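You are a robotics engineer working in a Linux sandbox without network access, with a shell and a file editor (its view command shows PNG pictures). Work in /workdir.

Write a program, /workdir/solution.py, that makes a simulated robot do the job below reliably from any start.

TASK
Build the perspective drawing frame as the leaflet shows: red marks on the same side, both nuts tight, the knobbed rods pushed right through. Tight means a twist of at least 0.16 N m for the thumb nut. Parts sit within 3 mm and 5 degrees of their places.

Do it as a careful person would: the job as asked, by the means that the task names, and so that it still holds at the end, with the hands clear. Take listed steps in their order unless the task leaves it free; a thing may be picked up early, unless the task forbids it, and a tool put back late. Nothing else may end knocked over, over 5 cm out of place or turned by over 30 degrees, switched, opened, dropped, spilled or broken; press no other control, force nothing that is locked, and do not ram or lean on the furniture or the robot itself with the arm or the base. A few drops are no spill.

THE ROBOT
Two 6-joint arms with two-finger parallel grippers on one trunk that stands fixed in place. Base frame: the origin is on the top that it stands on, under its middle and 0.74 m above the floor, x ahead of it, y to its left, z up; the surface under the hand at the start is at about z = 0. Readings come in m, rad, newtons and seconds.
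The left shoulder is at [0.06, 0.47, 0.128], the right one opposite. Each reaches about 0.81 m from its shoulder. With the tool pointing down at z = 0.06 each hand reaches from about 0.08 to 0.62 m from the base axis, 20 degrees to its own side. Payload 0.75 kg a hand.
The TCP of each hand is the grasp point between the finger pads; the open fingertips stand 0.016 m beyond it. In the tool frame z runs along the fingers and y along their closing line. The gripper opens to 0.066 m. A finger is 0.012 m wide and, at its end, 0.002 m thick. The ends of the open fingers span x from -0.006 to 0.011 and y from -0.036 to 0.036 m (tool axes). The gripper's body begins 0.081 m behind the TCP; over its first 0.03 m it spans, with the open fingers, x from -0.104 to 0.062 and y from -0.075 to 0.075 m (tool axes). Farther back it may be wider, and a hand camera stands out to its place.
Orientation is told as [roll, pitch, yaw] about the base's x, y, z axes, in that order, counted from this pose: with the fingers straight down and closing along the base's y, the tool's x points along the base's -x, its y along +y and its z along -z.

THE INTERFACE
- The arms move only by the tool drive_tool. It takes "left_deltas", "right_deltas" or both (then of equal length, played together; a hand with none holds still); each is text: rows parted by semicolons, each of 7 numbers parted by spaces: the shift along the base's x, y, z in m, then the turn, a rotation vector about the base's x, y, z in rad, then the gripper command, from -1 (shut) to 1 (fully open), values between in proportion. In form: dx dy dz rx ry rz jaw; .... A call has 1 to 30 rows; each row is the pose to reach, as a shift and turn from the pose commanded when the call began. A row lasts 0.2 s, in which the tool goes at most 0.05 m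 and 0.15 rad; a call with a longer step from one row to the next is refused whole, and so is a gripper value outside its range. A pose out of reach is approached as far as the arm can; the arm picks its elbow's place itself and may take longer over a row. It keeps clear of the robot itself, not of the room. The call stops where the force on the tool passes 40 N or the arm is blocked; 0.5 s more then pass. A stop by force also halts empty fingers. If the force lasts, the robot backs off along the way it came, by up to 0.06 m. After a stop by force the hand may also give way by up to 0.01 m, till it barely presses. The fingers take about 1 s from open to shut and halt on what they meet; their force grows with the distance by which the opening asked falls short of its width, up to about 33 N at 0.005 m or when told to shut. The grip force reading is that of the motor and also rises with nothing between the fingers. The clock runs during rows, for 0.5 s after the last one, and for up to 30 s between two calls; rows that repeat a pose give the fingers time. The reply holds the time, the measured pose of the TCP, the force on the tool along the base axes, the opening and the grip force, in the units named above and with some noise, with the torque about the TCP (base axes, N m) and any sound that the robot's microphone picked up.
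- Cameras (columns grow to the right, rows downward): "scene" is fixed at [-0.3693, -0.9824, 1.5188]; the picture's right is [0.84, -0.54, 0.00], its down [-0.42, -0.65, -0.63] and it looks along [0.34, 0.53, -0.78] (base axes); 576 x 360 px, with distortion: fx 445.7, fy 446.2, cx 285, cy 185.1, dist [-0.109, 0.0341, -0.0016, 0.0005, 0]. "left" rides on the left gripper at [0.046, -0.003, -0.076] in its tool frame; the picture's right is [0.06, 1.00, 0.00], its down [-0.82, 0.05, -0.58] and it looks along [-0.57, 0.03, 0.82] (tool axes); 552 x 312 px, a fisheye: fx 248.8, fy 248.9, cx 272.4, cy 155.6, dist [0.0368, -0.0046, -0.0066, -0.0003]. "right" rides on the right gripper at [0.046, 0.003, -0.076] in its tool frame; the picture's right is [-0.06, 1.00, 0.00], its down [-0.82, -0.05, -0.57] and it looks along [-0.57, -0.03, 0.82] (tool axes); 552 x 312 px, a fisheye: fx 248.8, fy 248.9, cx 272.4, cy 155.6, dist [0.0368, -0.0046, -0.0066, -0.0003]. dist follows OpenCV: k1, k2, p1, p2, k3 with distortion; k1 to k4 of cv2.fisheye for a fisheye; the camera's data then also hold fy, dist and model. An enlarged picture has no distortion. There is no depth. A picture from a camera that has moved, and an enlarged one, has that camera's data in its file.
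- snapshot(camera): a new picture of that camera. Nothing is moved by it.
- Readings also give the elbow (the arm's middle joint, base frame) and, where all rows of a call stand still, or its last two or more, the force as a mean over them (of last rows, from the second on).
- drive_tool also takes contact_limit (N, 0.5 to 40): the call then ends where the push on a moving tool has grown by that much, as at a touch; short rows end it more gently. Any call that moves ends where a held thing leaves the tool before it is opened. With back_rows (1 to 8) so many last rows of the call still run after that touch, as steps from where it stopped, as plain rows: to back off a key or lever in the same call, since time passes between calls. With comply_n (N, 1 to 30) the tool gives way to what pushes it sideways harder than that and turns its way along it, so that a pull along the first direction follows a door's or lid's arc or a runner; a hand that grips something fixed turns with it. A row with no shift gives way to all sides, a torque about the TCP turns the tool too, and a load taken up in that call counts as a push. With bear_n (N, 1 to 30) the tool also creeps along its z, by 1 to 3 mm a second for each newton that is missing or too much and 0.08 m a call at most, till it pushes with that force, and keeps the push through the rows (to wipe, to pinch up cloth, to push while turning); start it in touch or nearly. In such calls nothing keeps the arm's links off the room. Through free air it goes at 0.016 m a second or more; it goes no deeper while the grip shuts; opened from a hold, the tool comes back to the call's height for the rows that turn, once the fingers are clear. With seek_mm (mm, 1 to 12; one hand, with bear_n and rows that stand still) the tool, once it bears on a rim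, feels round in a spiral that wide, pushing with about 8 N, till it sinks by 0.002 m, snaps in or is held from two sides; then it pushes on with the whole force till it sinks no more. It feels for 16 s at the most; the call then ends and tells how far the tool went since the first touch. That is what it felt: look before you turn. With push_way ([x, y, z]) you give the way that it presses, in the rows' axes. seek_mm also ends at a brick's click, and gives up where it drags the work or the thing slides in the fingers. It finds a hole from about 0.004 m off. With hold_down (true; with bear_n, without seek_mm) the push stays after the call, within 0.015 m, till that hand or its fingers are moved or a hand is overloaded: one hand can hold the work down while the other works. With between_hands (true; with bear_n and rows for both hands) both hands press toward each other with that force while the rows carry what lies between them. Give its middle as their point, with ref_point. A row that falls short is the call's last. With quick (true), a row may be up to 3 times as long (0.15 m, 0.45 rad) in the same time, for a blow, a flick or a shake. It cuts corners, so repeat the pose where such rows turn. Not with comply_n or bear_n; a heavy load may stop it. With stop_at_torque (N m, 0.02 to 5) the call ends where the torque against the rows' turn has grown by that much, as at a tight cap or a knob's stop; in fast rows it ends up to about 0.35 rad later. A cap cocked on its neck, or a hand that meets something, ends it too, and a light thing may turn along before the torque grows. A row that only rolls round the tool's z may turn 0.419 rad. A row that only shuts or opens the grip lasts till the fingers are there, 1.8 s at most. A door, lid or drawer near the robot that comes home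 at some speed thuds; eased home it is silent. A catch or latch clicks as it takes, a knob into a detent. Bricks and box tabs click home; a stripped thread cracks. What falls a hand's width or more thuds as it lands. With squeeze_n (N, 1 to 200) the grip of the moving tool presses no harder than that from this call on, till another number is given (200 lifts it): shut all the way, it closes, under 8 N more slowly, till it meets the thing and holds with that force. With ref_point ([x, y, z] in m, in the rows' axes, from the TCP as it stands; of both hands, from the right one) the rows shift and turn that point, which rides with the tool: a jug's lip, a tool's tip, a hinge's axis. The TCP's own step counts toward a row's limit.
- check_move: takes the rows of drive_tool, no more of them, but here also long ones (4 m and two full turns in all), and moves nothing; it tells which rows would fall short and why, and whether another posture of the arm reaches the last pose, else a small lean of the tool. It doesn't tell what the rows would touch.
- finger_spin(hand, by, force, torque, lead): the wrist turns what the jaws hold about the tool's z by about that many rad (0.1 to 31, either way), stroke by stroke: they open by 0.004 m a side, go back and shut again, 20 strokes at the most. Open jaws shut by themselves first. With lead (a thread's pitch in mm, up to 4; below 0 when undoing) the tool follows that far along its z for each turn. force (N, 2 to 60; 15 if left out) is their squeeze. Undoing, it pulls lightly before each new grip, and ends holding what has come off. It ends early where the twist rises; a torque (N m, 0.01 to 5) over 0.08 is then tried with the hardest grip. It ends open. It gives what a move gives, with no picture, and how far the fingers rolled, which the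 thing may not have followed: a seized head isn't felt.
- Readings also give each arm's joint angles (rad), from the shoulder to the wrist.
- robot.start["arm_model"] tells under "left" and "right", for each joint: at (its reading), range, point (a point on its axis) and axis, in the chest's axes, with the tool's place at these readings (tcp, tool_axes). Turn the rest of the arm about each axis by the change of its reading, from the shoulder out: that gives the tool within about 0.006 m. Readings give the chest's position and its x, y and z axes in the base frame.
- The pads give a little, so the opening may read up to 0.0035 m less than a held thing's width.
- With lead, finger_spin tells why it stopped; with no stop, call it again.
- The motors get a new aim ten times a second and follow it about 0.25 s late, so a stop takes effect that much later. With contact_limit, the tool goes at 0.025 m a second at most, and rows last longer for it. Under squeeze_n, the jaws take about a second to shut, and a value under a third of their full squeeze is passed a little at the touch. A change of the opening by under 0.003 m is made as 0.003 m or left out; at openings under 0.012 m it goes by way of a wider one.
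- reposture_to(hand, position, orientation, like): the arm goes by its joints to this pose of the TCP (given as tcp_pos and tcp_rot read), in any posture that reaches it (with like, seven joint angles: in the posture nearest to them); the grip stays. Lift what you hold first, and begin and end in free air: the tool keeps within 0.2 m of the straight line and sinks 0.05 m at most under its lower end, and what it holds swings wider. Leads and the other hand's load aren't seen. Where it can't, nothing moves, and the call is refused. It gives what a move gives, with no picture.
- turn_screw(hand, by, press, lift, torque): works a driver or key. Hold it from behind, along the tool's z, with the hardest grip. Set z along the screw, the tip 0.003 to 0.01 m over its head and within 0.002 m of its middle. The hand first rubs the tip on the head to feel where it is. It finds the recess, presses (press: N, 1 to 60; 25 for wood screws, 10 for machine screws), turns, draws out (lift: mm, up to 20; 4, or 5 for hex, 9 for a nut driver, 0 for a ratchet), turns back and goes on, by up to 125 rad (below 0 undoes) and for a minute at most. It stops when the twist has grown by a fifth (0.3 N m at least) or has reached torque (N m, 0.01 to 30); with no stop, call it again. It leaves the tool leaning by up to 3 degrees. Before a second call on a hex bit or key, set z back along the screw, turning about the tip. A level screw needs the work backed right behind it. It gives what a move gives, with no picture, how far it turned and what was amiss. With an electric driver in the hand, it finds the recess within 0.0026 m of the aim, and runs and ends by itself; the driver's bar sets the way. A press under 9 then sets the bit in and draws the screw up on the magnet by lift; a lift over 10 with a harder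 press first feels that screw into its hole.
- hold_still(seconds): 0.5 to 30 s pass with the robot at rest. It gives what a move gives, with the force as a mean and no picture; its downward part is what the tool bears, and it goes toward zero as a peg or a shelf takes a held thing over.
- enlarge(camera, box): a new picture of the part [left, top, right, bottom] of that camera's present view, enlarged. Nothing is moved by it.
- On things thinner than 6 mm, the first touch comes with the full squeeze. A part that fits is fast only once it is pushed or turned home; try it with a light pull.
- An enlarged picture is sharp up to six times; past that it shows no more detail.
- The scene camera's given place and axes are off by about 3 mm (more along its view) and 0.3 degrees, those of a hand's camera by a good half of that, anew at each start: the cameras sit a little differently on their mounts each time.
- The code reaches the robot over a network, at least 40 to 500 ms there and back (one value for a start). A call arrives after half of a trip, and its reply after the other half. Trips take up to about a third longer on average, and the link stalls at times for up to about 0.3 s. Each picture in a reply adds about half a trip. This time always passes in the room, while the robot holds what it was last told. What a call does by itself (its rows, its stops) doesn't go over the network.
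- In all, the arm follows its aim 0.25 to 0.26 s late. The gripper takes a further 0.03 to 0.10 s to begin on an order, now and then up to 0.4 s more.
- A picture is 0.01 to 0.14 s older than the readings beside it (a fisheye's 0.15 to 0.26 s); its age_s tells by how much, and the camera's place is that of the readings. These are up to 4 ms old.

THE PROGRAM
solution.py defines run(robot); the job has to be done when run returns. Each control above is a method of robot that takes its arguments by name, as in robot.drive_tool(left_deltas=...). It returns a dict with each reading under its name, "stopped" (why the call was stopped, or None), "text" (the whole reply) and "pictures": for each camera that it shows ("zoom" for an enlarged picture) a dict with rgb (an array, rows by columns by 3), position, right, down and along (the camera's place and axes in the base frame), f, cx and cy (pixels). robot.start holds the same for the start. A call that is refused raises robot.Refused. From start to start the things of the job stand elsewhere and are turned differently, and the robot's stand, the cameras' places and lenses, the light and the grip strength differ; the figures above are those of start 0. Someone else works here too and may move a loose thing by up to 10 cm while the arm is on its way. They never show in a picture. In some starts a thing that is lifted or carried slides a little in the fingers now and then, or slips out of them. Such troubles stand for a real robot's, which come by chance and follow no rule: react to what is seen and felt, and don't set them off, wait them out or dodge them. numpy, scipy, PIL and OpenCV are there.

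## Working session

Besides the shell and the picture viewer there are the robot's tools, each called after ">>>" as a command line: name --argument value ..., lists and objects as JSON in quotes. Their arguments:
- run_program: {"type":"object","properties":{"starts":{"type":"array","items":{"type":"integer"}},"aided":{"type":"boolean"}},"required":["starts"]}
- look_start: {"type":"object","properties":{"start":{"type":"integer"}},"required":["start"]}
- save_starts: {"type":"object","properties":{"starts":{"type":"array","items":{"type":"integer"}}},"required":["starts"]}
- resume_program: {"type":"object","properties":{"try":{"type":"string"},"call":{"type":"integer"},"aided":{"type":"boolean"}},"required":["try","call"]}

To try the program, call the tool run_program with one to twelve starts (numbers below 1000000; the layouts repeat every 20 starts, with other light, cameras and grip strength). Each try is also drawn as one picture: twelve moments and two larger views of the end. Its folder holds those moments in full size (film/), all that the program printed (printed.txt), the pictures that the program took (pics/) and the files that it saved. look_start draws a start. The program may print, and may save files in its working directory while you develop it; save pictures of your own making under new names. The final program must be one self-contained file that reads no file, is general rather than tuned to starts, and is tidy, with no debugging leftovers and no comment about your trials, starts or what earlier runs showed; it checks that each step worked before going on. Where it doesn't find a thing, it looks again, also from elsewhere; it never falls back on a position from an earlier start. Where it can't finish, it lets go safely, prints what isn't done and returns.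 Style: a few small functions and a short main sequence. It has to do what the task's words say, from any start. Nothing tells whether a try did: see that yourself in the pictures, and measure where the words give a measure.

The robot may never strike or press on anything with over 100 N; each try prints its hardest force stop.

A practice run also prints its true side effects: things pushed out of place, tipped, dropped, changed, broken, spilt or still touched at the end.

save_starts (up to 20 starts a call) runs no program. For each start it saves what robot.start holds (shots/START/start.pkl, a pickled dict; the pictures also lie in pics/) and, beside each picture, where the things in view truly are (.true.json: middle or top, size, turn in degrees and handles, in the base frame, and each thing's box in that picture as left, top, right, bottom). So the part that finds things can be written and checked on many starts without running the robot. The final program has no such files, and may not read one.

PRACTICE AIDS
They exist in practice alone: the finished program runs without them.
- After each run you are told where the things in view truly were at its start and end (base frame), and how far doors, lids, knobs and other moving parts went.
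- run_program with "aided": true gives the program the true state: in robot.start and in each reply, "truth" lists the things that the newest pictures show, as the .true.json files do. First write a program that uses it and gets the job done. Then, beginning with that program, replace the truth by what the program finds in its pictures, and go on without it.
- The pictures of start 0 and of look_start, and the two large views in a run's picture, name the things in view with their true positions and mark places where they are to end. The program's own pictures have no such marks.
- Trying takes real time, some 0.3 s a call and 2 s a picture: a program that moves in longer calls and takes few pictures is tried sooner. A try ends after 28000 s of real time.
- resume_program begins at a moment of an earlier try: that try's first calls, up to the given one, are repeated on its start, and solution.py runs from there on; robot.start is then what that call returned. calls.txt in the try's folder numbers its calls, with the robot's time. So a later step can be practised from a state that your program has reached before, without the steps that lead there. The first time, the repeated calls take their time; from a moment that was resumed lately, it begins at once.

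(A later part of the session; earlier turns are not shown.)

```bash
cd /workdir && cat src/a_geom.py src/b_kin.py src/c_shape.py src/d_parts.py
```

```text
import functools
import itertools
import math

import cv2
import numpy as np
from scipy.linalg import block_diag
from scipy.spatial import ConvexHull
from scipy.spatial.transform import Rotation

MM = 0.001
DEG = math.pi / 180
X, Y, Z = np.eye(3)


# ---------------------------------------------------------------- geometry

def unit(v):
    v = np.asarray(v, float)
    return v / (np.linalg.norm(v, axis=-1, keepdims=True) + 1e-12)


def norm(v):
    return float(np.linalg.norm(v))


def rot(v):
    return cv2.Rodrigues(np.asarray(v, float))[0]


def rotvec(R):
    return Rotation.from_matrix(R).as_rotvec()


def pose(R=None, p=(0, 0, 0)):
    T = np.eye(4)
    if R is not None:
        T[:3, :3] = R
    T[:3, 3] = p
    return T


def shift(p):
    return pose(None, p)


def turn(v):
    return pose(rot(v))


def twist(d):
    return pose(rot(d[3:]), d[:3])


def inv(T):
    return pose(T[:3, :3].T, -T[:3, :3].T @ T[:3, 3])


def apply(T, P):
    return np.asarray(P, float) @ T[:3, :3].T + T[:3, 3]


def wrap(a):
    return (a + math.pi) % (2 * math.pi) - math.pi


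def yaw_of(T):
    return math.atan2(T[1, 0], T[0, 0])


def flat(x, y, yaw, z=0.0):
    return pose(rot(Z * yaw), (x, y, z))


def angle(a, b):
    return math.atan2(norm(np.cross(a, b)), float(np.dot(a, b)))


def swing(a, b):
    """The shortest turn that takes direction a to direction b."""
    return rot(unit(np.cross(a, b)) * angle(a, b))


def gap(A, B):
    """Shift and rotation vector, in base axes, that take pose A to pose B."""
    return np.r_[B[:3, 3] - A[:3, 3], rotvec(B[:3, :3] @ A[:3, :3].T)]


def moved(A, d):
    return pose(rot(d[3:]) @ A[:3, :3], A[:3, 3] + d[:3])


# ---------------------------------------------------------------- the arms' geometry

DOWN = np.diag([-1.0, 1.0, -1.0])
SIDE = {"left": -1, "right": 1}
UPPER_ARM, ELBOW_BEND, FOREARM, HAND_LENGTH = 0.30594, 0.19740, 0.300, 0.1997
JOINT_LOW = np.array([-1.2, -1.4, 0.4, -2.6, 0.1, -3.054])
JOINT_HIGH = np.array([2.2, 1.222, 2.9, 2.6, 2.199, 3.054])
LENS = np.array([0.046, 0.0, -0.076])


def shoulder(side):
    return np.array([0.06, -0.47 * SIDE[side], 0.128])


def arm_frames(side, q):
    """Tool pose, and a point and the axis of each joint, for six joint angles."""
    s = SIDE[side]
    R1 = rot(Z * s * q[0])
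    elbow = shoulder(side) + R1 @ rot(Y * (q[1] + ELBOW_BEND)) @ Z * UPPER_ARM
    R3 = R1 @ rot(Y * (q[1] + q[2]))
    wrist = elbow + R3[:, 2] * FOREARM
    R4 = R3 @ rot(Z * s * q[3])
    R6 = R4 @ rot(Y * q[4]) @ rot(Z * s * q[5])
    points = np.array([shoulder(side), shoulder(side), elbow, wrist, wrist, wrist])
    axes = np.array([Z * s, R1[:, 1], R1[:, 1], R3[:, 2] * s, R4[:, 1], R6[:, 2] * s])
    return pose(R6, wrist + R6[:, 2] * HAND_LENGTH), points, axes


def jacobian(side, q):
    T, points, axes = arm_frames(side, q)
    return np.vstack([np.cross(axes, T[:3, 3] - points).T, axes.T])


def joint_angles(side, T):
    """Joint angles (..., 6) for tool poses (..., 4, 4), with the wrist bent downward; NaN out of reach."""
    s = SIDE[side]
    w = T[..., :3, 3] - T[..., :3, 2] * HAND_LENGTH - shoulder(side)
    heading, far = np.arctan2(w[..., 1], w[..., 0]), np.linalg.norm(w, axis=-1)
    with np.errstate(invalid="ignore"):
        lift = np.arccos((UPPER_ARM ** 2 + far ** 2 - FOREARM ** 2) / (2 * UPPER_ARM * far))
        fold = np.arccos((far ** 2 - UPPER_ARM ** 2 - FOREARM ** 2) / (2 * UPPER_ARM * FOREARM))
    upper = np.arccos(w[..., 2] / far) - lift
    ch, sh, cf, sf = np.cos(heading), np.sin(heading), np.cos(upper + fold), np.sin(upper + fold)
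    back = np.stack([ch * cf, sh * cf, -sf, -sh, ch, 0 * ch, ch * sf, sh * sf, cf], -1)
    M = back.reshape(*ch.shape, 3, 3) @ T[..., :3, :3]
    roll, spin = np.arctan2(M[..., 1, 2], M[..., 0, 2]), np.arctan2(M[..., 2, 1], -M[..., 2, 0])
    pitch = np.arccos(np.clip(M[..., 2, 2], -1, 1))
    return np.stack([s * heading, upper - ELBOW_BEND, fold + ELBOW_BEND, s * roll, pitch, s * spin], -1)


def within_limits(q, margin):
    return ((q > JOINT_LOW + margin) & (q < JOINT_HIGH - margin)).all(-1)


def read_pose(reply, side):
    return pose(Rotation.from_euler("xyz", reply[side + "_tcp_rot"]).as_matrix() @ DOWN, reply[side + "_tcp_pos"])


def read_joints(reply, side):
    """The six joint readings, refined by the reading of the tool's pose."""
    q = np.delete(np.array(reply[side + "_joint angles"], float), 2)
    trust = np.array([4, 4, 4, 0.4, 0.4, 0.4])
    J = jacobian(side, q) * trust[:, None]
    return q + np.linalg.solve(J.T @ J + np.eye(6), J.T @ (trust * gap(arm_frames(side, q)[0], read_pose(reply, side))))


# ---------------------------------------------------------------- shapes

class Shape:
    """Edges and solids of a rigid part, built from measures in millimetres."""

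    def __init__(self):
        self.lines, self.tubes, self.solids, self.corners = [], [], [], []

    def solid(self, points):
        points = np.array(points, float) * MM
        self.corners.append(points)
        self.solids.append(np.unique(ConvexHull(points).equations.round(7), axis=0))
        return self

    def add(self, other, T):
        """Take in another shape that stands at this pose."""
        R = T[:3, :3]
        self.lines += [np.r_[apply(T, l[:6].reshape(2, 3)).ravel(), (l[6:].reshape(3, 3) @ R.T).ravel()] for l in other.lines]
        self.tubes += [np.r_[apply(T, t[:6].reshape(2, 3)).ravel(), t[6:]] for t in other.tubes]
        self.corners += [apply(T, points) for points in other.corners]
        self.solids += [planes @ inv(T) for planes in other.solids]
        return self

    def line(self, a, b, face, other=None, dark=(0, 0, 0)):
        """An edge between two faces; dark points to the side of a hole."""
        other = face if other is None else other
        self.lines.append(np.r_[np.multiply(a, MM), np.multiply(b, MM), face, other, dark])
        return self

    def block(self, lo, hi):
        return self.solid(list(itertools.product(*zip(lo, hi))))

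    def box(self, lo, hi, skip=lambda mid: False):
        self.block(lo, hi)
        for k, (s, t) in itertools.product(range(3), itertools.product((0, 1), repeat=2)):
            i, j = (k + 1) % 3, (k + 2) % 3
            a, b = np.array(lo, float), np.array(hi, float)
            a[i] = b[i] = (lo, hi)[s][i]
            a[j] = b[j] = (lo, hi)[t][j]
            if not skip((a + b) / 2):
                self.line(a, b, np.eye(3)[i] * (2 * s - 1), np.eye(3)[j] * (2 * t - 1))
        return self

    def outline(self, points, face, hole=False, walls=False):
        points = np.array(points, float)
        mid = points.mean(0)
        for a, b in zip(points, np.roll(points, -1, 0)):
            inward = unit(np.cross(face, b - a))
            inward *= np.sign(inward @ (mid - a))
            self.line(a, b, face, -inward if walls else None, inward * hole)
        return self

    def slot(self, x, y, z, wide, deep):
        corners = [(x + i * wide / 2, y + j * deep / 2, z) for i, j in ((-1, -1), (1, -1), (1, 1), (-1, 1))]
        return self.outline(corners, Z, hole=True)

    def ring(self, mid, face, radius, hole=False, walls=False):
        return self.outline(circle(mid, face, radius, 16, 1.013), face, hole, walls)

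    def tube(self, a, b, ra, rb=None):
        rb = ra if rb is None else rb
        axis = unit(np.subtract(b, a))
        self.tubes.append(np.r_[a, b, ra, rb] * MM)
        return self.solid(np.vstack([circle(a, axis, ra, 10), circle(b, axis, rb, 10)]))

    def edges(self, eye):
        """The lines that face a camera at eye, with the outlines of round bodies."""
        found = list(self.lines)
        for tube in self.tubes:
            a, b, ra, rb = tube[:3], tube[3:6], tube[6], tube[7]
            axis = unit(b - a)
            off = eye - a - axis * ((eye - a) @ axis)
            c = (ra + (rb - ra) * ((eye - a) @ axis) / norm(b - a)) / max(norm(off), 1e-6)
            if abs(c) < 0.8:
                for side in (-1, 1):
                    n = unit(off) * c + side * math.sqrt(1 - c * c) * unit(np.cross(axis, off))
                    look = unit(eye - a)
                    found.append(np.r_[a + n * ra, b + n * rb, look, look, 0, 0, 0])
        found = np.array(found).reshape(-1, 15)
        look = unit(eye - (found[:, :3] + found[:, 3:6]) / 2)
        facing = np.maximum((found[:, 6:9] * look).sum(1), (found[:, 9:12] * look).sum(1))
        return found[facing > 0.12]

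    def hides(self, eye, points, margin):
        """Which of the points lie behind this shape, seen from eye."""
        hidden = np.zeros(len(points), bool)
        rays = points - eye
        for planes in self.solids:
            start = planes[:, :3] @ eye + planes[:, 3] - margin
            if start.max() < 0:
                continue
            rate = rays @ planes[:, :3].T
            rate[np.abs(rate) < 1e-12] = 1e-12
            t = -start / rate
            enter = np.where(rate < 0, t, 0).max(1)
            leave = np.where(rate > 0, t, 1).min(1)
            hidden |= np.maximum(enter, 0) < np.minimum(leave, 1)
        return hidden


def circle(mid, axis, radius, count, grow=1.0):
    u = unit(np.cross(axis, X if abs(axis[0]) < 0.9 else Y))
    v = np.cross(axis, u)
    t = np.arange(count)[:, None] * 2 * math.pi / count
    return np.asarray(mid, float) + radius * grow * (np.cos(t) * u + np.sin(t) * v)


class Body:
    """Something with a pose, in the world or riding on a parent."""

    jitter = np.zeros((6, 6))

    def __init__(self, name, shape=None, T=None, parent=None):
        self.name, self.shape, self.parent = name, shape, parent
        self.T = np.eye(4) if T is None else T

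    @property
    def world(self):
        return self.T if self.parent is None else self.parent.world @ self.T

    def chain(self):
        return [self] + (self.parent.chain() if self.parent else [])

    def attach(self, parent):
        self.T = self.world if parent is None else inv(parent.world) @ self.world
        self.parent = parent

    def rates(self):
        return np.eye(6)

    def correct(self, change):
        self.T = self.T @ twist(change)


# ---------------------------------------------------------------- the parts (millimetres)

def board_shape():
    shape = Shape().box((-120, -100, 8), (120, 100, 25), lambda m: m[1] == 100 and m[2] > 20 or (m[2], m[1]) == (25, 0))
    shape.box((-120, 40, 25), (120, 100, 37), lambda m: m[2] == 25 and m[1] != 40)
    for s in (-1, 1):
        shape.line((120 * s, -100, 25), (120 * s, 40, 25), Z, X * s).slot(91 * s, 65, 37, 14, 18)
    for x in (-40, 0, 40):
        shape.ring((x, 75, 37), Z, 4.2, hole=True)
    return shape.slot(0, -75, 25, 14.4, 10.4)


def stand_shape():
    return Shape().box((-100, -60, 0), (100, 60, 30), lambda m: m[2] == 0).slot(60, 35, 30, 14.4, 10.4)


def rest_shape():
    shape = Shape().box((-85, -45, 0), (85, 45, 4), lambda m: m[2] < 4)
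    for s in (-1, 1):
        shape.box((76 * s - 4, -45, 4), (76 * s + 4, 45, 23), lambda m: m[2] == 4)
    return shape


def upright_shape():
    shape = Shape().box((-11, -13, 0), (11, 13, 120)).box((-6.6, -8.6, -24), (6.6, 8.6, 0), lambda m: m[2] == 0)
    for s, z in itertools.product((-1, 1), (40, 80)):
        shape.ring((11 * s, 0, z), X * s, 6)
    return shape.tube((0, 0, 120), (0, 0, 143), 3).ring((0, 0, 144.5), Z, 2.6)


def rod_shape():
    shape = Shape().tube((0, 0, 5), (0, 0, 153), 2.5)
    return shape.tube((0, 0, 0), (0, 0, 5), 0.8, 2.5).tube((0, 0, 153), (0, 0, 158), 2.5, 0.8)


def rail_shape():
    shape = Shape().box((-108, -17, 0), (108, 17, 16))
    for x, y, r in ((-91, -3, 3.7), (91, -3, 3.7), (-40, 7, 3), (0, 7, 3), (40, 7, 3)):
        shape.ring((x, y, 16), Z, r, hole=True)
    return shape.outline([(-30, -17, 16), (30, -17, 16), (30, -10, 16), (-30, -10, 16)], Z)


def nut_shape():
    shape = Shape().tube((0, 0, 6), (0, 0, 17), 11.8).tube((0, 0, 0), (0, 0, 6), 7)
    return shape.ring((0, 0, 17), Z, 11.7).ring((0, 0, 17), Z, 3.2, hole=True)


def knobbed_shape():
    shape = Shape().tube((0, 0, 5), (0, 0, 212), 2.5).tube((0, 0, 0), (0, 0, 5), 0.8, 2.5)
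    return shape.tube((0, 0, 212), (0, 0, 230), 7.5).ring((0, 0, 212), -Z, 7.5, walls=True).ring((0, 0, 230), Z, 7.3, walls=True)


def post_shape():
    shape = Shape().box((-11, -8, 0), (11, 8, 47)).box((-6.9, -4.9, -14), (6.9, 4.9, 0), lambda m: m[2] == 0)
    return shape.slot(0, 0, 47, 12.6, 5.8)


def peep_shape():
    shape = Shape().box((-6, -2.5, 0), (6, 2.5, 24), lambda m: m[2] == 24)
    shape.solid(np.vstack([circle((0, y, 40), Y, 18, 16) for y in (-2.5, 2.5)]))
    for s in (-1, 1):
        shape.ring((0, 2.5 * s, 40), Y * s, 18, walls=True)
    return shape


def leaflet_shape():
    corners = [(x, y, z) for x in (-210, 210) for y, z in ((-96, 0), (0, 265), (96, 0))]
    return Shape().solid(corners).outline([corners[k] for k in (0, 1, 4, 3)], unit((0, -265, 96)))


@functools.cache
def hand_shape(opening_mm):
    """The gripper's body, camera and fingers, with the fingertips' outlines as the camera sees them."""
    shape = Shape().block((-104, -75, -200), (62, 75, -81)).block((30, -22, -81), (64, 22, -62))
    rings = ((16.1, -1.1, 8.9, -0.1, 1.5), (-25, -16, 16.8, 4, 20.3), (-81, -30, 26, 9, 42))
    for s in (-1, 1):
        tip, mid, root = ([(x, s * (opening_mm / 2 + y), z) for x in (x0, x1) for y in (y0, y1)] for z, x0, x1, y0, y1 in rings)
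        shape.solid(tip + mid).solid(mid + root)
        shape.line(tip[2], tip[0], -Z, dark=Y * s).line(tip[0], mid[0], -Z, dark=Y * s).line(tip[3], mid[3], -Z, dark=-X)
    return shape
```

```bash
cd /workdir && cat src/e_vision.py src/f_arm.py
```

```text
# ---------------------------------------------------------------- pictures

TABLE = ((-0.05, -0.62), (0.78, 0.62))


def camera_pose(picture):
    u, _, vt = np.linalg.svd(np.column_stack([picture[k] for k in ("right", "down", "along")]))
    return pose(u @ vt, picture["position"])


class View:
    """An enlarged picture (free of distortion), and the state of the hand whose camera took it."""

    def __init__(self, picture, camera):
        self.camera, self.joints, self.jaws = camera, camera.parent.q, camera.parent.shape
        self.f, self.mid = picture["f"], np.array([picture["cx"], picture["cy"]])
        self.rgb = np.asarray(picture["rgb"], np.float32)
        self.size = np.array(self.rgb.shape[1::-1])
        self.tone = tones(cv2.GaussianBlur(self.rgb, (0, 0), 0.8))
        self.maps = {}

    def recall(self):
        """Set the model of the hand as it stood when the picture was taken."""
        self.camera.parent.read(self.joints)
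        self.camera.parent.shape = self.jaws

    @property
    def eye(self):
        return self.camera.world[:3, 3]

    def project(self, points):
        q = apply(inv(self.camera.world), points)
        return q[..., :2] / np.maximum(q[..., 2:], 1e-4) * self.f + self.mid

    def inside(self, pixels, margin=2):
        return ((pixels > margin) & (pixels < self.size - 1 - margin)).all(-1)

    def edge_maps(self, blur):
        """For eight slants, at half size: how near an edge of that slant is, within blur pixels."""
        if not self.maps:
            tone = cv2.GaussianBlur(self.tone, (0, 0), 0.8)
            gx, gy = (cv2.Sobel(tone, cv2.CV_32F, 1 - k, k, scale=0.25) for k in (0, 1))
            xx, xy, yy = (gx * gx).sum(-1), (gx * gy).sum(-1), (gy * gy).sum(-1)
            size, slant = np.hypot(xx - yy, 2 * xy) ** 0.5, np.arctan2(2 * xy, xx - yy)
            size = np.maximum(size - cv2.blur(size, (9, 9)) - 0.012, 0)
            self.maps[0] = [(size / (size + 0.03) * np.clip(3 * np.cos(slant - k * math.pi / 4) - 1.8, 0, 1))
                            .astype(np.float32) for k in range(8)]
        if blur not in self.maps:
            disc = cv2.getStructuringElement(cv2.MORPH_ELLIPSE, (blur // 2 * 2 + 1,) * 2)
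            self.maps[blur] = np.array([cv2.GaussianBlur(cv2.dilate(m, disc), (0, 0), 0.4 * blur)[::2, ::2]
                                        for m in self.maps[0]])
        return self.maps[blur]


def tones(rgb):
    """Brightness and two colour axes, on a scale where shade matters little."""
    r, g, b = np.moveaxis(np.log(rgb + 14), -1, 0)
    return np.stack([(r + g + b) / 3, 2.0 * (r - g), 1.2 * (g - b)], -1).astype(np.float32)


def sample(image, pixels):
    shape = pixels.shape[:-1]
    maps = pixels.reshape(shape[0], -1, 2).astype(np.float32)
    return cv2.remap(image, maps, None, cv2.INTER_LINEAR, borderMode=cv2.BORDER_REPLICATE).reshape(*shape, -1)


def along_lines(lines, count):
    """Points spread along lines, each with its tangent and dark side; and the line of each."""
    index = np.repeat(np.arange(len(lines)), count)
    part = (np.arange(len(index)) - np.repeat(np.cumsum(count) - count, count) + 0.5) / count[index]
    a, b = lines[index, :3], lines[index, 3:6]
    return np.column_stack([a + (b - a) * part[:, None], unit(b - a), lines[index, 12:]]), index


def edge_points(view, body, others, spacing=5.0):
    """Points on the body's visible edges: place, tangent and dark side in its own axes, and weight."""
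    T = body.world
    eye = apply(inv(T), view.eye)
    lines = body.shape.edges(eye)
    span = np.linalg.norm(view.project(apply(T, lines[:, :3])) - view.project(apply(T, lines[:, 3:6])), axis=1)
    count = np.clip(np.round(span / spacing), 1, 60).astype(int)
    table, index = along_lines(lines, count)
    table = np.column_stack([table, np.minimum(span / count / spacing, 1)[index]])
    table = table[view.inside(view.project(apply(T, table[:, :3])))]
    table = table[~body.shape.hides(eye, table[:, :3], -0.15 * MM)]
    for other in others:
        if other is not body and len(table):
            back = inv(other.world)
            near = table[:, :3] + unit(eye - table[:, :3]) * 2 * MM
            table = table[~other.shape.hides(apply(back, view.eye), apply(back @ T, near), 0.3 * MM)]
    return table


def image_edges(view, body, table):
    """World points, pixels, picture normals and signs toward the dark side of edge points."""
    T = body.world
    points = apply(T, table[:, :3])
    pixels = view.project(points)
    along = unit(view.project(apply(T, table[:, :3] + 1e-4 * table[:, 3:6])) - pixels)
    normal = along[:, ::-1] * (1, -1)
    dark = np.sign(((view.project(apply(T, table[:, :3] + 1e-4 * table[:, 6:9])) - pixels) * normal).sum(1))
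    return points, pixels, normal, dark * table[:, 6:9].any(1)


def edge_strength(view, pixels, normal, dark, reach):
    """How much the picture changes across each edge point, for shifts along its normal."""
    steps = np.arange(-reach - 2, reach + 3)
    line = pixels[:, None] + normal[:, None] * steps[None, :, None]
    along = (normal[:, ::-1] * (-1, 1))[:, None]
    tone = sum(sample(view.tone, line + along * k) for k in (-1.5, 0, 1.5)) / 3
    change = tone[:, 2:] - tone[:, :-2]
    light = np.exp(tone[..., 0])
    light = (light[:, 2:] - light[:, :-2]) / cv2.blur(light, (7, 1))[:, 1:-1]
    strength = np.sqrt(light ** 2 + (change[..., 1:] ** 2).sum(-1))
    return np.where(light * dark[:, None] > 0, 0, strength)


def nearest_edges(strength, spread):
    """Offset and weight of the likeliest edge on each line of strengths."""
    left, mid, right = strength[:, :-2], strength[:, 1:-1], strength[:, 2:]
    reach = mid.shape[1] // 2
    exact = np.arange(-reach, reach + 1) + np.clip(0.5 * (right - left) / np.maximum(2 * mid - left - right, 1e-6), -0.5, 0.5)
    worth = np.where((mid >= left) & (mid > right) & (mid > 0.04), mid / (mid + 0.1), 0)
    best = np.argmax(worth * np.exp(-0.5 * (exact / spread) ** 2), 1)
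    rows = np.arange(len(mid))
    return exact[rows, best], worth[rows, best]


def pixel_rates(view, body, points, free):
    """How the pixels of the body's points move as each free body shifts and turns in its own axes."""
    C = view.camera.world
    q = apply(inv(C), points)
    pull = (C[:3, :2].T[None] - (q[:, :2] / q[:, 2:])[:, :, None] * C[:3, 2]) * (view.f / q[:, 2])[:, None, None]
    blocks = []
    for other in free:
        T = other.world
        sign = (other in body.chain()) - (other in view.camera.chain())
        blocks += [sign * pull @ T[:3, :3], sign * np.cross((points - T[:3, 3])[:, None], pull) @ T[:3, :3]]
    return np.concatenate(blocks, -1)


def slants(normal):
    return np.round(np.arctan2(normal[..., 1], normal[..., 0]) / math.pi * 8).astype(int) % 8


def best_apart(draws, scores, scale, count):
    """The best of the draws, no two of them within one step of the scale."""
    order, best = draws[np.argsort(-scores)[:20 * count]], []
    while len(order) and len(best) < count:
        best.append(order[0])
        order = order[np.linalg.norm((order - order[0]) / scale, axis=1) > 1]
    return np.array(best)


# ---------------------------------------------------------------- searching a picture for a shape

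def top_edges(shape, rest, count=48):
    """Points, tangents and weights, evenly along the edges that a resting shape shows from above."""
    eye = apply(inv(rest), Z * 5)
    lines = shape.edges(eye)
    length = np.linalg.norm(lines[:, 3:6] - lines[:, :3], axis=1) * np.where(lines[:, 12:].any(1), 2, 1)
    table, _ = along_lines(lines, np.round(length / length.sum() * 600).astype(int))
    table = table[~shape.hides(eye, table[:, :3], -0.15 * MM)]
    table = table[np.linspace(0, len(table) - 1, count).astype(int)]
    return apply(rest, table[:, :3]), table[:, 3:6] @ rest[:3, :3].T


def open_maps(view, blur, others):
    """Edge maps that are neutral where known things cover the picture, and beyond its rim."""
    maps = view.edge_maps(blur).copy()
    cover = np.ones(maps.shape[1:], np.uint8)
    cover[1:-1, 1:-1] = 0
    for other in others:
        for corners in other.shape.corners:
            points = apply(other.world, corners)
            if apply(inv(view.camera.world), points)[:, 2].min() > 0.004:
                cv2.fillConvexPoly(cover, cv2.convexHull(np.round(view.project(points) / 2).astype(np.int32)), 1)
    maps[:, cover > 0] = 0.12
    return maps, cover


def edge_scores(view, maps, points, tangents, spots):
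    """The mean of the edge maps along the edge points, for each spot (x, y, yaw)."""
    back, scores = inv(view.camera.world), []
    for part in np.array_split(spots, len(spots) // 2000 + 1):
        c, s, none = np.cos(part[:, 2]), np.sin(part[:, 2]), np.zeros(len(part))
        R = (back[:3, :3] @ np.array([[c, -s, none], [s, c, none], [none, none, none + 1]]).transpose(2, 0, 1)).astype(np.float32)
        q = R @ points.T.astype(np.float32) + apply(back, part * (1, 1, 0))[:, :, None].astype(np.float32)
        t, xy = R @ tangents.T.astype(np.float32), q[:, :2] / np.maximum(q[:, 2:], 0.01)
        along = t[:, :2] - xy * t[:, 2:]
        u, v = (np.clip((xy[:, k] * view.f + view.mid[k]) / 2, 0, maps.shape[2 - k] - 1).astype(np.int32) for k in (0, 1))
        slant = np.round(np.arctan2(-along[:, 0], along[:, 1]) * (8 / math.pi)).astype(np.int32) & 7
        scores.append(maps[slant, v, u].mean(1))
    return np.concatenate(scores)


def sightings(view, shape, rest, others, count=3):
    """The likeliest poses, with scores, at which the shape rests in the picture."""
    points, tangents = top_edges(shape, rest)
    radius = np.linalg.norm(points[:, :2], axis=1).max()
    pixel = (view.eye[2] - points[:, 2].mean()) / view.f
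    blurs = (20, 14, 8) if radius > 60 * pixel else (8, 5, 3)
    scale, rng = np.array([1, 1, 1 / radius]) * pixel, np.random.default_rng(0)
    step = 0.8 * blurs[0] * scale
    grid = np.mgrid[TABLE[0][0]:TABLE[1][0]:step[0], TABLE[0][1]:TABLE[1][1]:step[1]].reshape(2, -1).T
    grid = grid[view.inside(view.project(np.c_[grid, np.full(len(grid), points[:, 2].mean())]), -0.3 * radius / pixel)]
    spots = np.array([np.c_[grid, np.full(len(grid), yaw)] for yaw in np.arange(0, 2 * math.pi, step[2])]).reshape(-1, 3)
    if not len(spots):
        return []
    for blur in blurs + blurs[-1:]:
        maps, _ = open_maps(view, blur, others)
        best = best_apart(spots, edge_scores(view, maps, points, tangents, spots), 1.2 * blur * scale, 60)
        spots = np.repeat(best, 30, 0)
        spots += rng.normal(size=spots.shape) * 0.35 * blur * scale * (np.arange(len(spots)) % 30 > 0)[:, None]
    best = best_apart(best, edge_scores(view, maps, points, tangents, best), np.array([0.4 * radius, 0.4 * radius, 0.8]), count)
    return [(score, flat(*spot) @ rest) for score, spot in zip(edge_scores(view, maps, points, tangents, best), best)]


# ---------------------------------------------------------------- fitting a shape to a picture

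def spread(shift_mm, turn_deg):
    """A pose covariance from the spreads along and about a body's own axes."""
    return np.diag(np.maximum(np.r_[np.broadcast_to(shift_mm, 3) * MM, np.broadcast_to(turn_deg, 3) * DEG], 1e-5) ** 2)


class Fit:
    """Moves the free bodies, within their joint covariance, till the body's edges meet the picture's."""

    def __init__(self, view, body, free, cov, others):
        self.view, self.body, self.free, self.others = view, body, free, others
        self.first = [b.T for b in free]
        self.cov, self.prior = cov, np.linalg.inv(cov)
        self.seen, self.share = 0.0, 0.0

    def place(self, poses):
        for body, T in zip(self.free, poses):
            body.T = T

    def nudge(self, change):
        self.place([b.T @ twist(d) for b, d in zip(self.free, change.reshape(-1, 6))])

    def gone(self):
        return np.concatenate([gap(np.eye(4), inv(T) @ b.T) for T, b in zip(self.first, self.free)])

    def refine(self, reaches):
        for step, reach in enumerate(reaches):
            if step % 2 == 0:
                table = edge_points(self.view, self.body, self.others)
            if not len(table):
                self.seen, self.share = 0.0, 0.0
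                break
            points, pixels, normal, dark = image_edges(self.view, self.body, table)
            offset, worth = nearest_edges(edge_strength(self.view, pixels, normal, dark, reach), 0.6 * reach)
            weight = table[:, 9] * np.where(dark != 0, 2.0, 1.0)
            self.seen = weight.sum()
            self.share = weight[(worth > 0) & (np.abs(offset) < 1.3)].sum() / max(self.seen, 12)
            J = (pixel_rates(self.view, self.body, points, self.free) * normal[:, :, None]).sum(1)
            gone, change = self.gone(), np.zeros(len(self.prior))
            for scale in (0.6 * reach, 0.35 * reach, 0.25 * reach):
                w = worth * weight / (1 + ((offset - J @ change) / max(scale, 0.6)) ** 2) ** 2 / max(0.5 * reach, 1.5) ** 2
                self.cov = np.linalg.inv(J.T @ (J * w[:, None]) + self.prior)
                change = self.cov @ (J.T @ (w * offset) - self.prior @ gone)
            self.nudge(change)
        return self

    def guesses(self, count):
        """Changes of the free poses, drawn from their covariance, under which many edges meet edges."""
        table = edge_points(self.view, self.body, self.others, 9.0)
        if len(table) < 4:
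            return []
        points, pixels, normal, dark = image_edges(self.view, self.body, table)
        slant, weight = slants(normal), table[:, 9] * np.where(dark != 0, 3.0, 1.0)
        root = np.linalg.cholesky(np.linalg.inv(self.prior))
        effect = pixel_rates(self.view, self.body, points, self.free).reshape(-1, len(root)) @ root
        _, gain, ways = np.linalg.svd(effect / math.sqrt(len(table)), full_matrices=False)
        if gain[0] < 2.0:
            return []
        gain, ways, rng = gain[:6] + 1e-9, ways[:6], np.random.default_rng(0)
        draws = rng.normal(size=(3000, 6)) * 1.3 * np.clip(gain / 4, 0, 1)
        for blur in [b for b in (14, 8, 5) if b < gain[0]] + [3, 2]:
            maps = self.view.edge_maps(blur)
            at = pixels + (draws @ ways @ effect.T).reshape(len(draws), -1, 2)
            at = np.clip(at / 2, 0, np.array(maps.shape[:0:-1]) - 1).astype(int)
            scores = maps[slant, at[..., 1], at[..., 0]] @ weight / weight.sum() - 0.004 * (draws ** 2).sum(1)
            best = best_apart(draws, scores, max(0.8 * blur, 3) / gain, 30)
            draws = np.repeat(best, 50, 0)
            jitter = rng.normal(size=draws.shape) * np.minimum(0.45 * blur / gain, 0.6) * np.clip(gain / 2, 0, 1)
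            draws = draws + jitter * (np.arange(len(draws)) % 50 > 0)[:, None]
        return list(best[:count] @ ways @ root.T)

    def search(self, count=3):
        """Refine from the present poses and from a few good guesses, and keep the best."""
        results = []
        for change in [np.zeros(len(self.prior))] + self.guesses(count):
            self.place(self.first)
            self.nudge(change)
            gone = self.refine((7, 5, 3, 2)).gone()
            results.append((self.share - 0.002 * gone @ self.prior @ gone, [b.T for b in self.free]))
        self.place(max(results, key=lambda r: r[0])[1])
        return self.refine((3, 2, 2))


class Belief:
    """The joint covariance of all that pictures can correct: the bodies' poses and the arms' errors."""

    def __init__(self):
        self.cov, self.slots = np.zeros((0, 0)), {}

    def reset(self, body, cov):
        if body not in self.slots:
            self.slots[body] = slice(len(self.cov), len(self.cov) + len(cov))
            self.cov = block_diag(self.cov, cov)
        slot = self.slots[body]
        self.cov[slot], self.cov[:, slot] = 0, 0
        self.cov[slot, slot] = cov

    def loosen(self, body, cov):
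        self.cov[self.slots[body], self.slots[body]] += cov

    def rates(self, free):
        rates = np.zeros((6 * len(free), len(self.cov)))
        for k, body in enumerate(free):
            rates[6 * k:6 * k + 6, self.slots[body]] = body.rates()
        return rates

    def fit(self, view, body, others, least):
        """Fit the body to the picture, and take the result in if at least this share of its edges is found."""
        free = [b for b in dict.fromkeys(view.camera.chain() + body.chain()) if b in self.slots]
        rates = self.rates(free)
        prior = rates @ self.cov @ rates.T + block_diag(*[b.jitter for b in free])
        fit = Fit(view, body, free, prior, others).search()
        gone, fit.result = fit.gone(), inv(view.camera.world) @ body.world
        fit.place(fit.first)
        if fit.share >= least:
            gain = self.cov @ rates.T @ fit.prior
            self.cov = self.cov - gain @ (prior - fit.cov) @ gain.T
            self.cov = (self.cov + self.cov.T) / 2
            for thing, slot in self.slots.items():
                thing.correct(gain[slot] @ gone)
        return fit


# ---------------------------------------------------------------- one arm

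OPEN = 0.066
DEAD_BAND = np.array([4.0, 11.0, 5.0, 2.0, 1.5, 4.0]) * 1e-3
STIFFNESS = np.array([82.0, 205.0, 236.0, 54.0, 68.0, 23.0])


class Trouble(Exception):
    """A step did not work out."""


class Hand(Body):
    """The true pose of a hand, from its joint readings and from what these are off by."""

    jitter = spread(0.15, 0.03)

    def __init__(self, side):
        super().__init__(side + " hand")
        self.side, self.error, self.q = side, np.zeros(10), np.zeros(6)

    def error_basis(self, q):
        """Joint errors for each unknown: six offsets, and sag in step with the hand's weight."""
        T, points, axes = arm_frames(self.side, q)
        load = (np.cross(apply(T, -0.1 * Z) - points, -Z) * axes).sum(1) / (1, 0.4, 0.3, 0.1, 0.1, 1)
        return np.hstack([np.eye(6), np.diag(load)[:, 1:5]])

    def read(self, q):
        self.q, self.true_q = q, q + self.error_basis(q) @ self.error
        self.T = arm_frames(self.side, self.true_q)[0]

    def reading_for(self, true_q):
        return true_q - self.error_basis(true_q) @ self.error

    def rates(self):
        R = self.T[:3, :3]
        return block_diag(R.T, R.T) @ jacobian(self.side, self.true_q) @ self.error_basis(self.q)

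    def correct(self, change):
        self.error = self.error + change
        self.read(self.q)


class Arm:
    """Drives one arm, allowing for the friction and softness of its joints."""

    def __init__(self, robot, side, belief):
        self.robot, self.side, self.belief = robot, side, belief
        self.hand, self.aim = Hand(side), read_pose(robot.start, side)
        self.mount = inv(self.aim) @ camera_pose(robot.start["pictures"][side])
        self.camera = Body("camera", T=self.mount, parent=self.hand)
        belief.reset(self.hand, np.diag(np.array([1.5, 1.5, 1.5, 2, 2, 2, 0.8, 0.8, 0.8, 0.8]) * DEG) ** 2)
        belief.reset(self.camera, spread(2, 0.2))
        self.sag, self.sag_doubt, self.band = np.zeros(6), np.full(6, 10.0), DEAD_BAND
        self.jaw, self.held = OPEN, None
        self.hand.read(read_joints(robot.start, side))
        self.update(robot.start)

    def update(self, reply):
        self.reply, self.opening = reply, reply[self.side + "_opening"]
        self.force = np.array(reply[self.side + "_force"], float)
        q = read_joints(reply, self.side)
        travel = norm(q - self.hand.q)
        self.belief.loosen(self.hand, np.diag([1] * 6 + [0] * 4) * (0.12 * DEG) ** 2 * (travel + 0.01))
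        self.sag_doubt = self.sag_doubt + 0.05 + 4 * travel
        self.hand.read(q)
        self.hand.shape = hand_shape(round(self.opening / MM * 2) / 2)

    def joints_for(self, T):
        q = joint_angles(self.side, T)
        if not within_limits(q, 0.02):
            raise Trouble(f"a pose is out of the {self.side} arm's reach")
        return q

    def send(self, poses, **options):
        """Play commanded poses, in as many calls as they need. Returns why it stopped, if it did."""
        rows, last = [], self.aim
        for T in poses:
            d = gap(last, T)
            count = int(max(norm(d[:3]) / 0.045, norm(d[3:]) / 0.14)) + 1
            rows += [moved(last, d * (k + 1) / count) for k in range(count)]
            last = T
        for first in range(0, len(rows), 30):
            batch = rows[first:first + 30]
            text = "; ".join(" ".join(f"{v:.5f}" for v in (*gap(self.aim, T), self.jaw / OPEN * 2 - 1)) for T in batch)
            self.update(self.robot.drive_tool(**{self.side + "_deltas": text}, **options))
            self.aim = batch[-1]
            if self.reply["stopped"]:
                self.aim = read_pose(self.reply, self.side)
                return self.reply["stopped"]
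        return None

    def follow(self, joints, push=None, **options):
        """Go through true joint angles, leading each joint by its dead band and by its share of a push."""
        start = self.hand.q
        lead = np.clip(joint_angles(self.side, self.aim) + self.sag - start, -self.band, self.band)
        last, way, poses = start.copy(), np.zeros(6), []
        for q in map(self.hand.reading_for, joints):
            turning = np.abs(q - last) > 1e-3
            way[turning], last[turning] = np.sign(q - last)[turning], q[turning]
            load = 0 if push is None else jacobian(self.side, q).T @ push / STIFFNESS
            poses.append(arm_frames(self.side, q + np.where(way, way * self.band, 0.5 * lead) + load - self.sag)[0])
        stopped = self.send(poses + poses[-1:], **options)
        if push is None and not stopped:
            turned = (np.abs(self.hand.q - start) > 3e-3) * np.abs(way)
            miss, gain = np.clip(self.hand.q - q, -0.025, 0.025), turned * self.sag_doubt / (self.sag_doubt + 1)
            self.sag, self.sag_doubt = self.sag + gain * miss, self.sag_doubt * (1 - gain)
            self.band = np.clip(self.band - 0.12 * turned * (1 - gain) * miss * way, 0.4 * DEAD_BAND, 2.5 * DEAD_BAND)
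        return stopped

    def line(self, T, step):
        d = gap(self.hand.T, T)
        count = int(max(norm(d[:3]) / step, norm(d[3:]) / (4 * step))) + 1
        shares = [(k + 1) / count for k in range(count - 1)] + [1 - 0.3 / count, 1.0]
        return [self.joints_for(moved(self.hand.T, d * s)) for s in shares]

    def move(self, T, step=0.02, **options):
        return self.follow(self.line(T, step), **options)

    def grip(self, width, **options):
        self.jaw = float(np.clip(width, 0, OPEN))
        self.send([self.aim], **options)

    def picture(self, point, half_angle):
        """An enlarged picture from the hand's camera toward a point."""
        ray = unit(apply(inv(self.camera.world), point))
        lens = self.robot.start["pictures"][self.side]
        height, width = lens["rgb"].shape[:2]
        u, v = unit(ray[:2]) * angle(ray, Z) * lens["f"] + (lens["cx"], lens["cy"])
        half = half_angle * lens["f"]
        u, v = np.clip(u, half, width - half), np.clip(v, 4, height - 4)
        tall = min(half, v, height - v)
        box = [int(round(k)) for k in (u - half, v - tall, u + half, v + tall)]
        picture = self.robot.enlarge(camera=self.side, box=box)["pictures"]["zoom"]
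        q = joint_angles(self.side, camera_pose(picture) @ inv(self.mount))
        if norm(q - self.hand.q) < 0.05:
            self.hand.read(q)
        return View(picture, self.camera)
```

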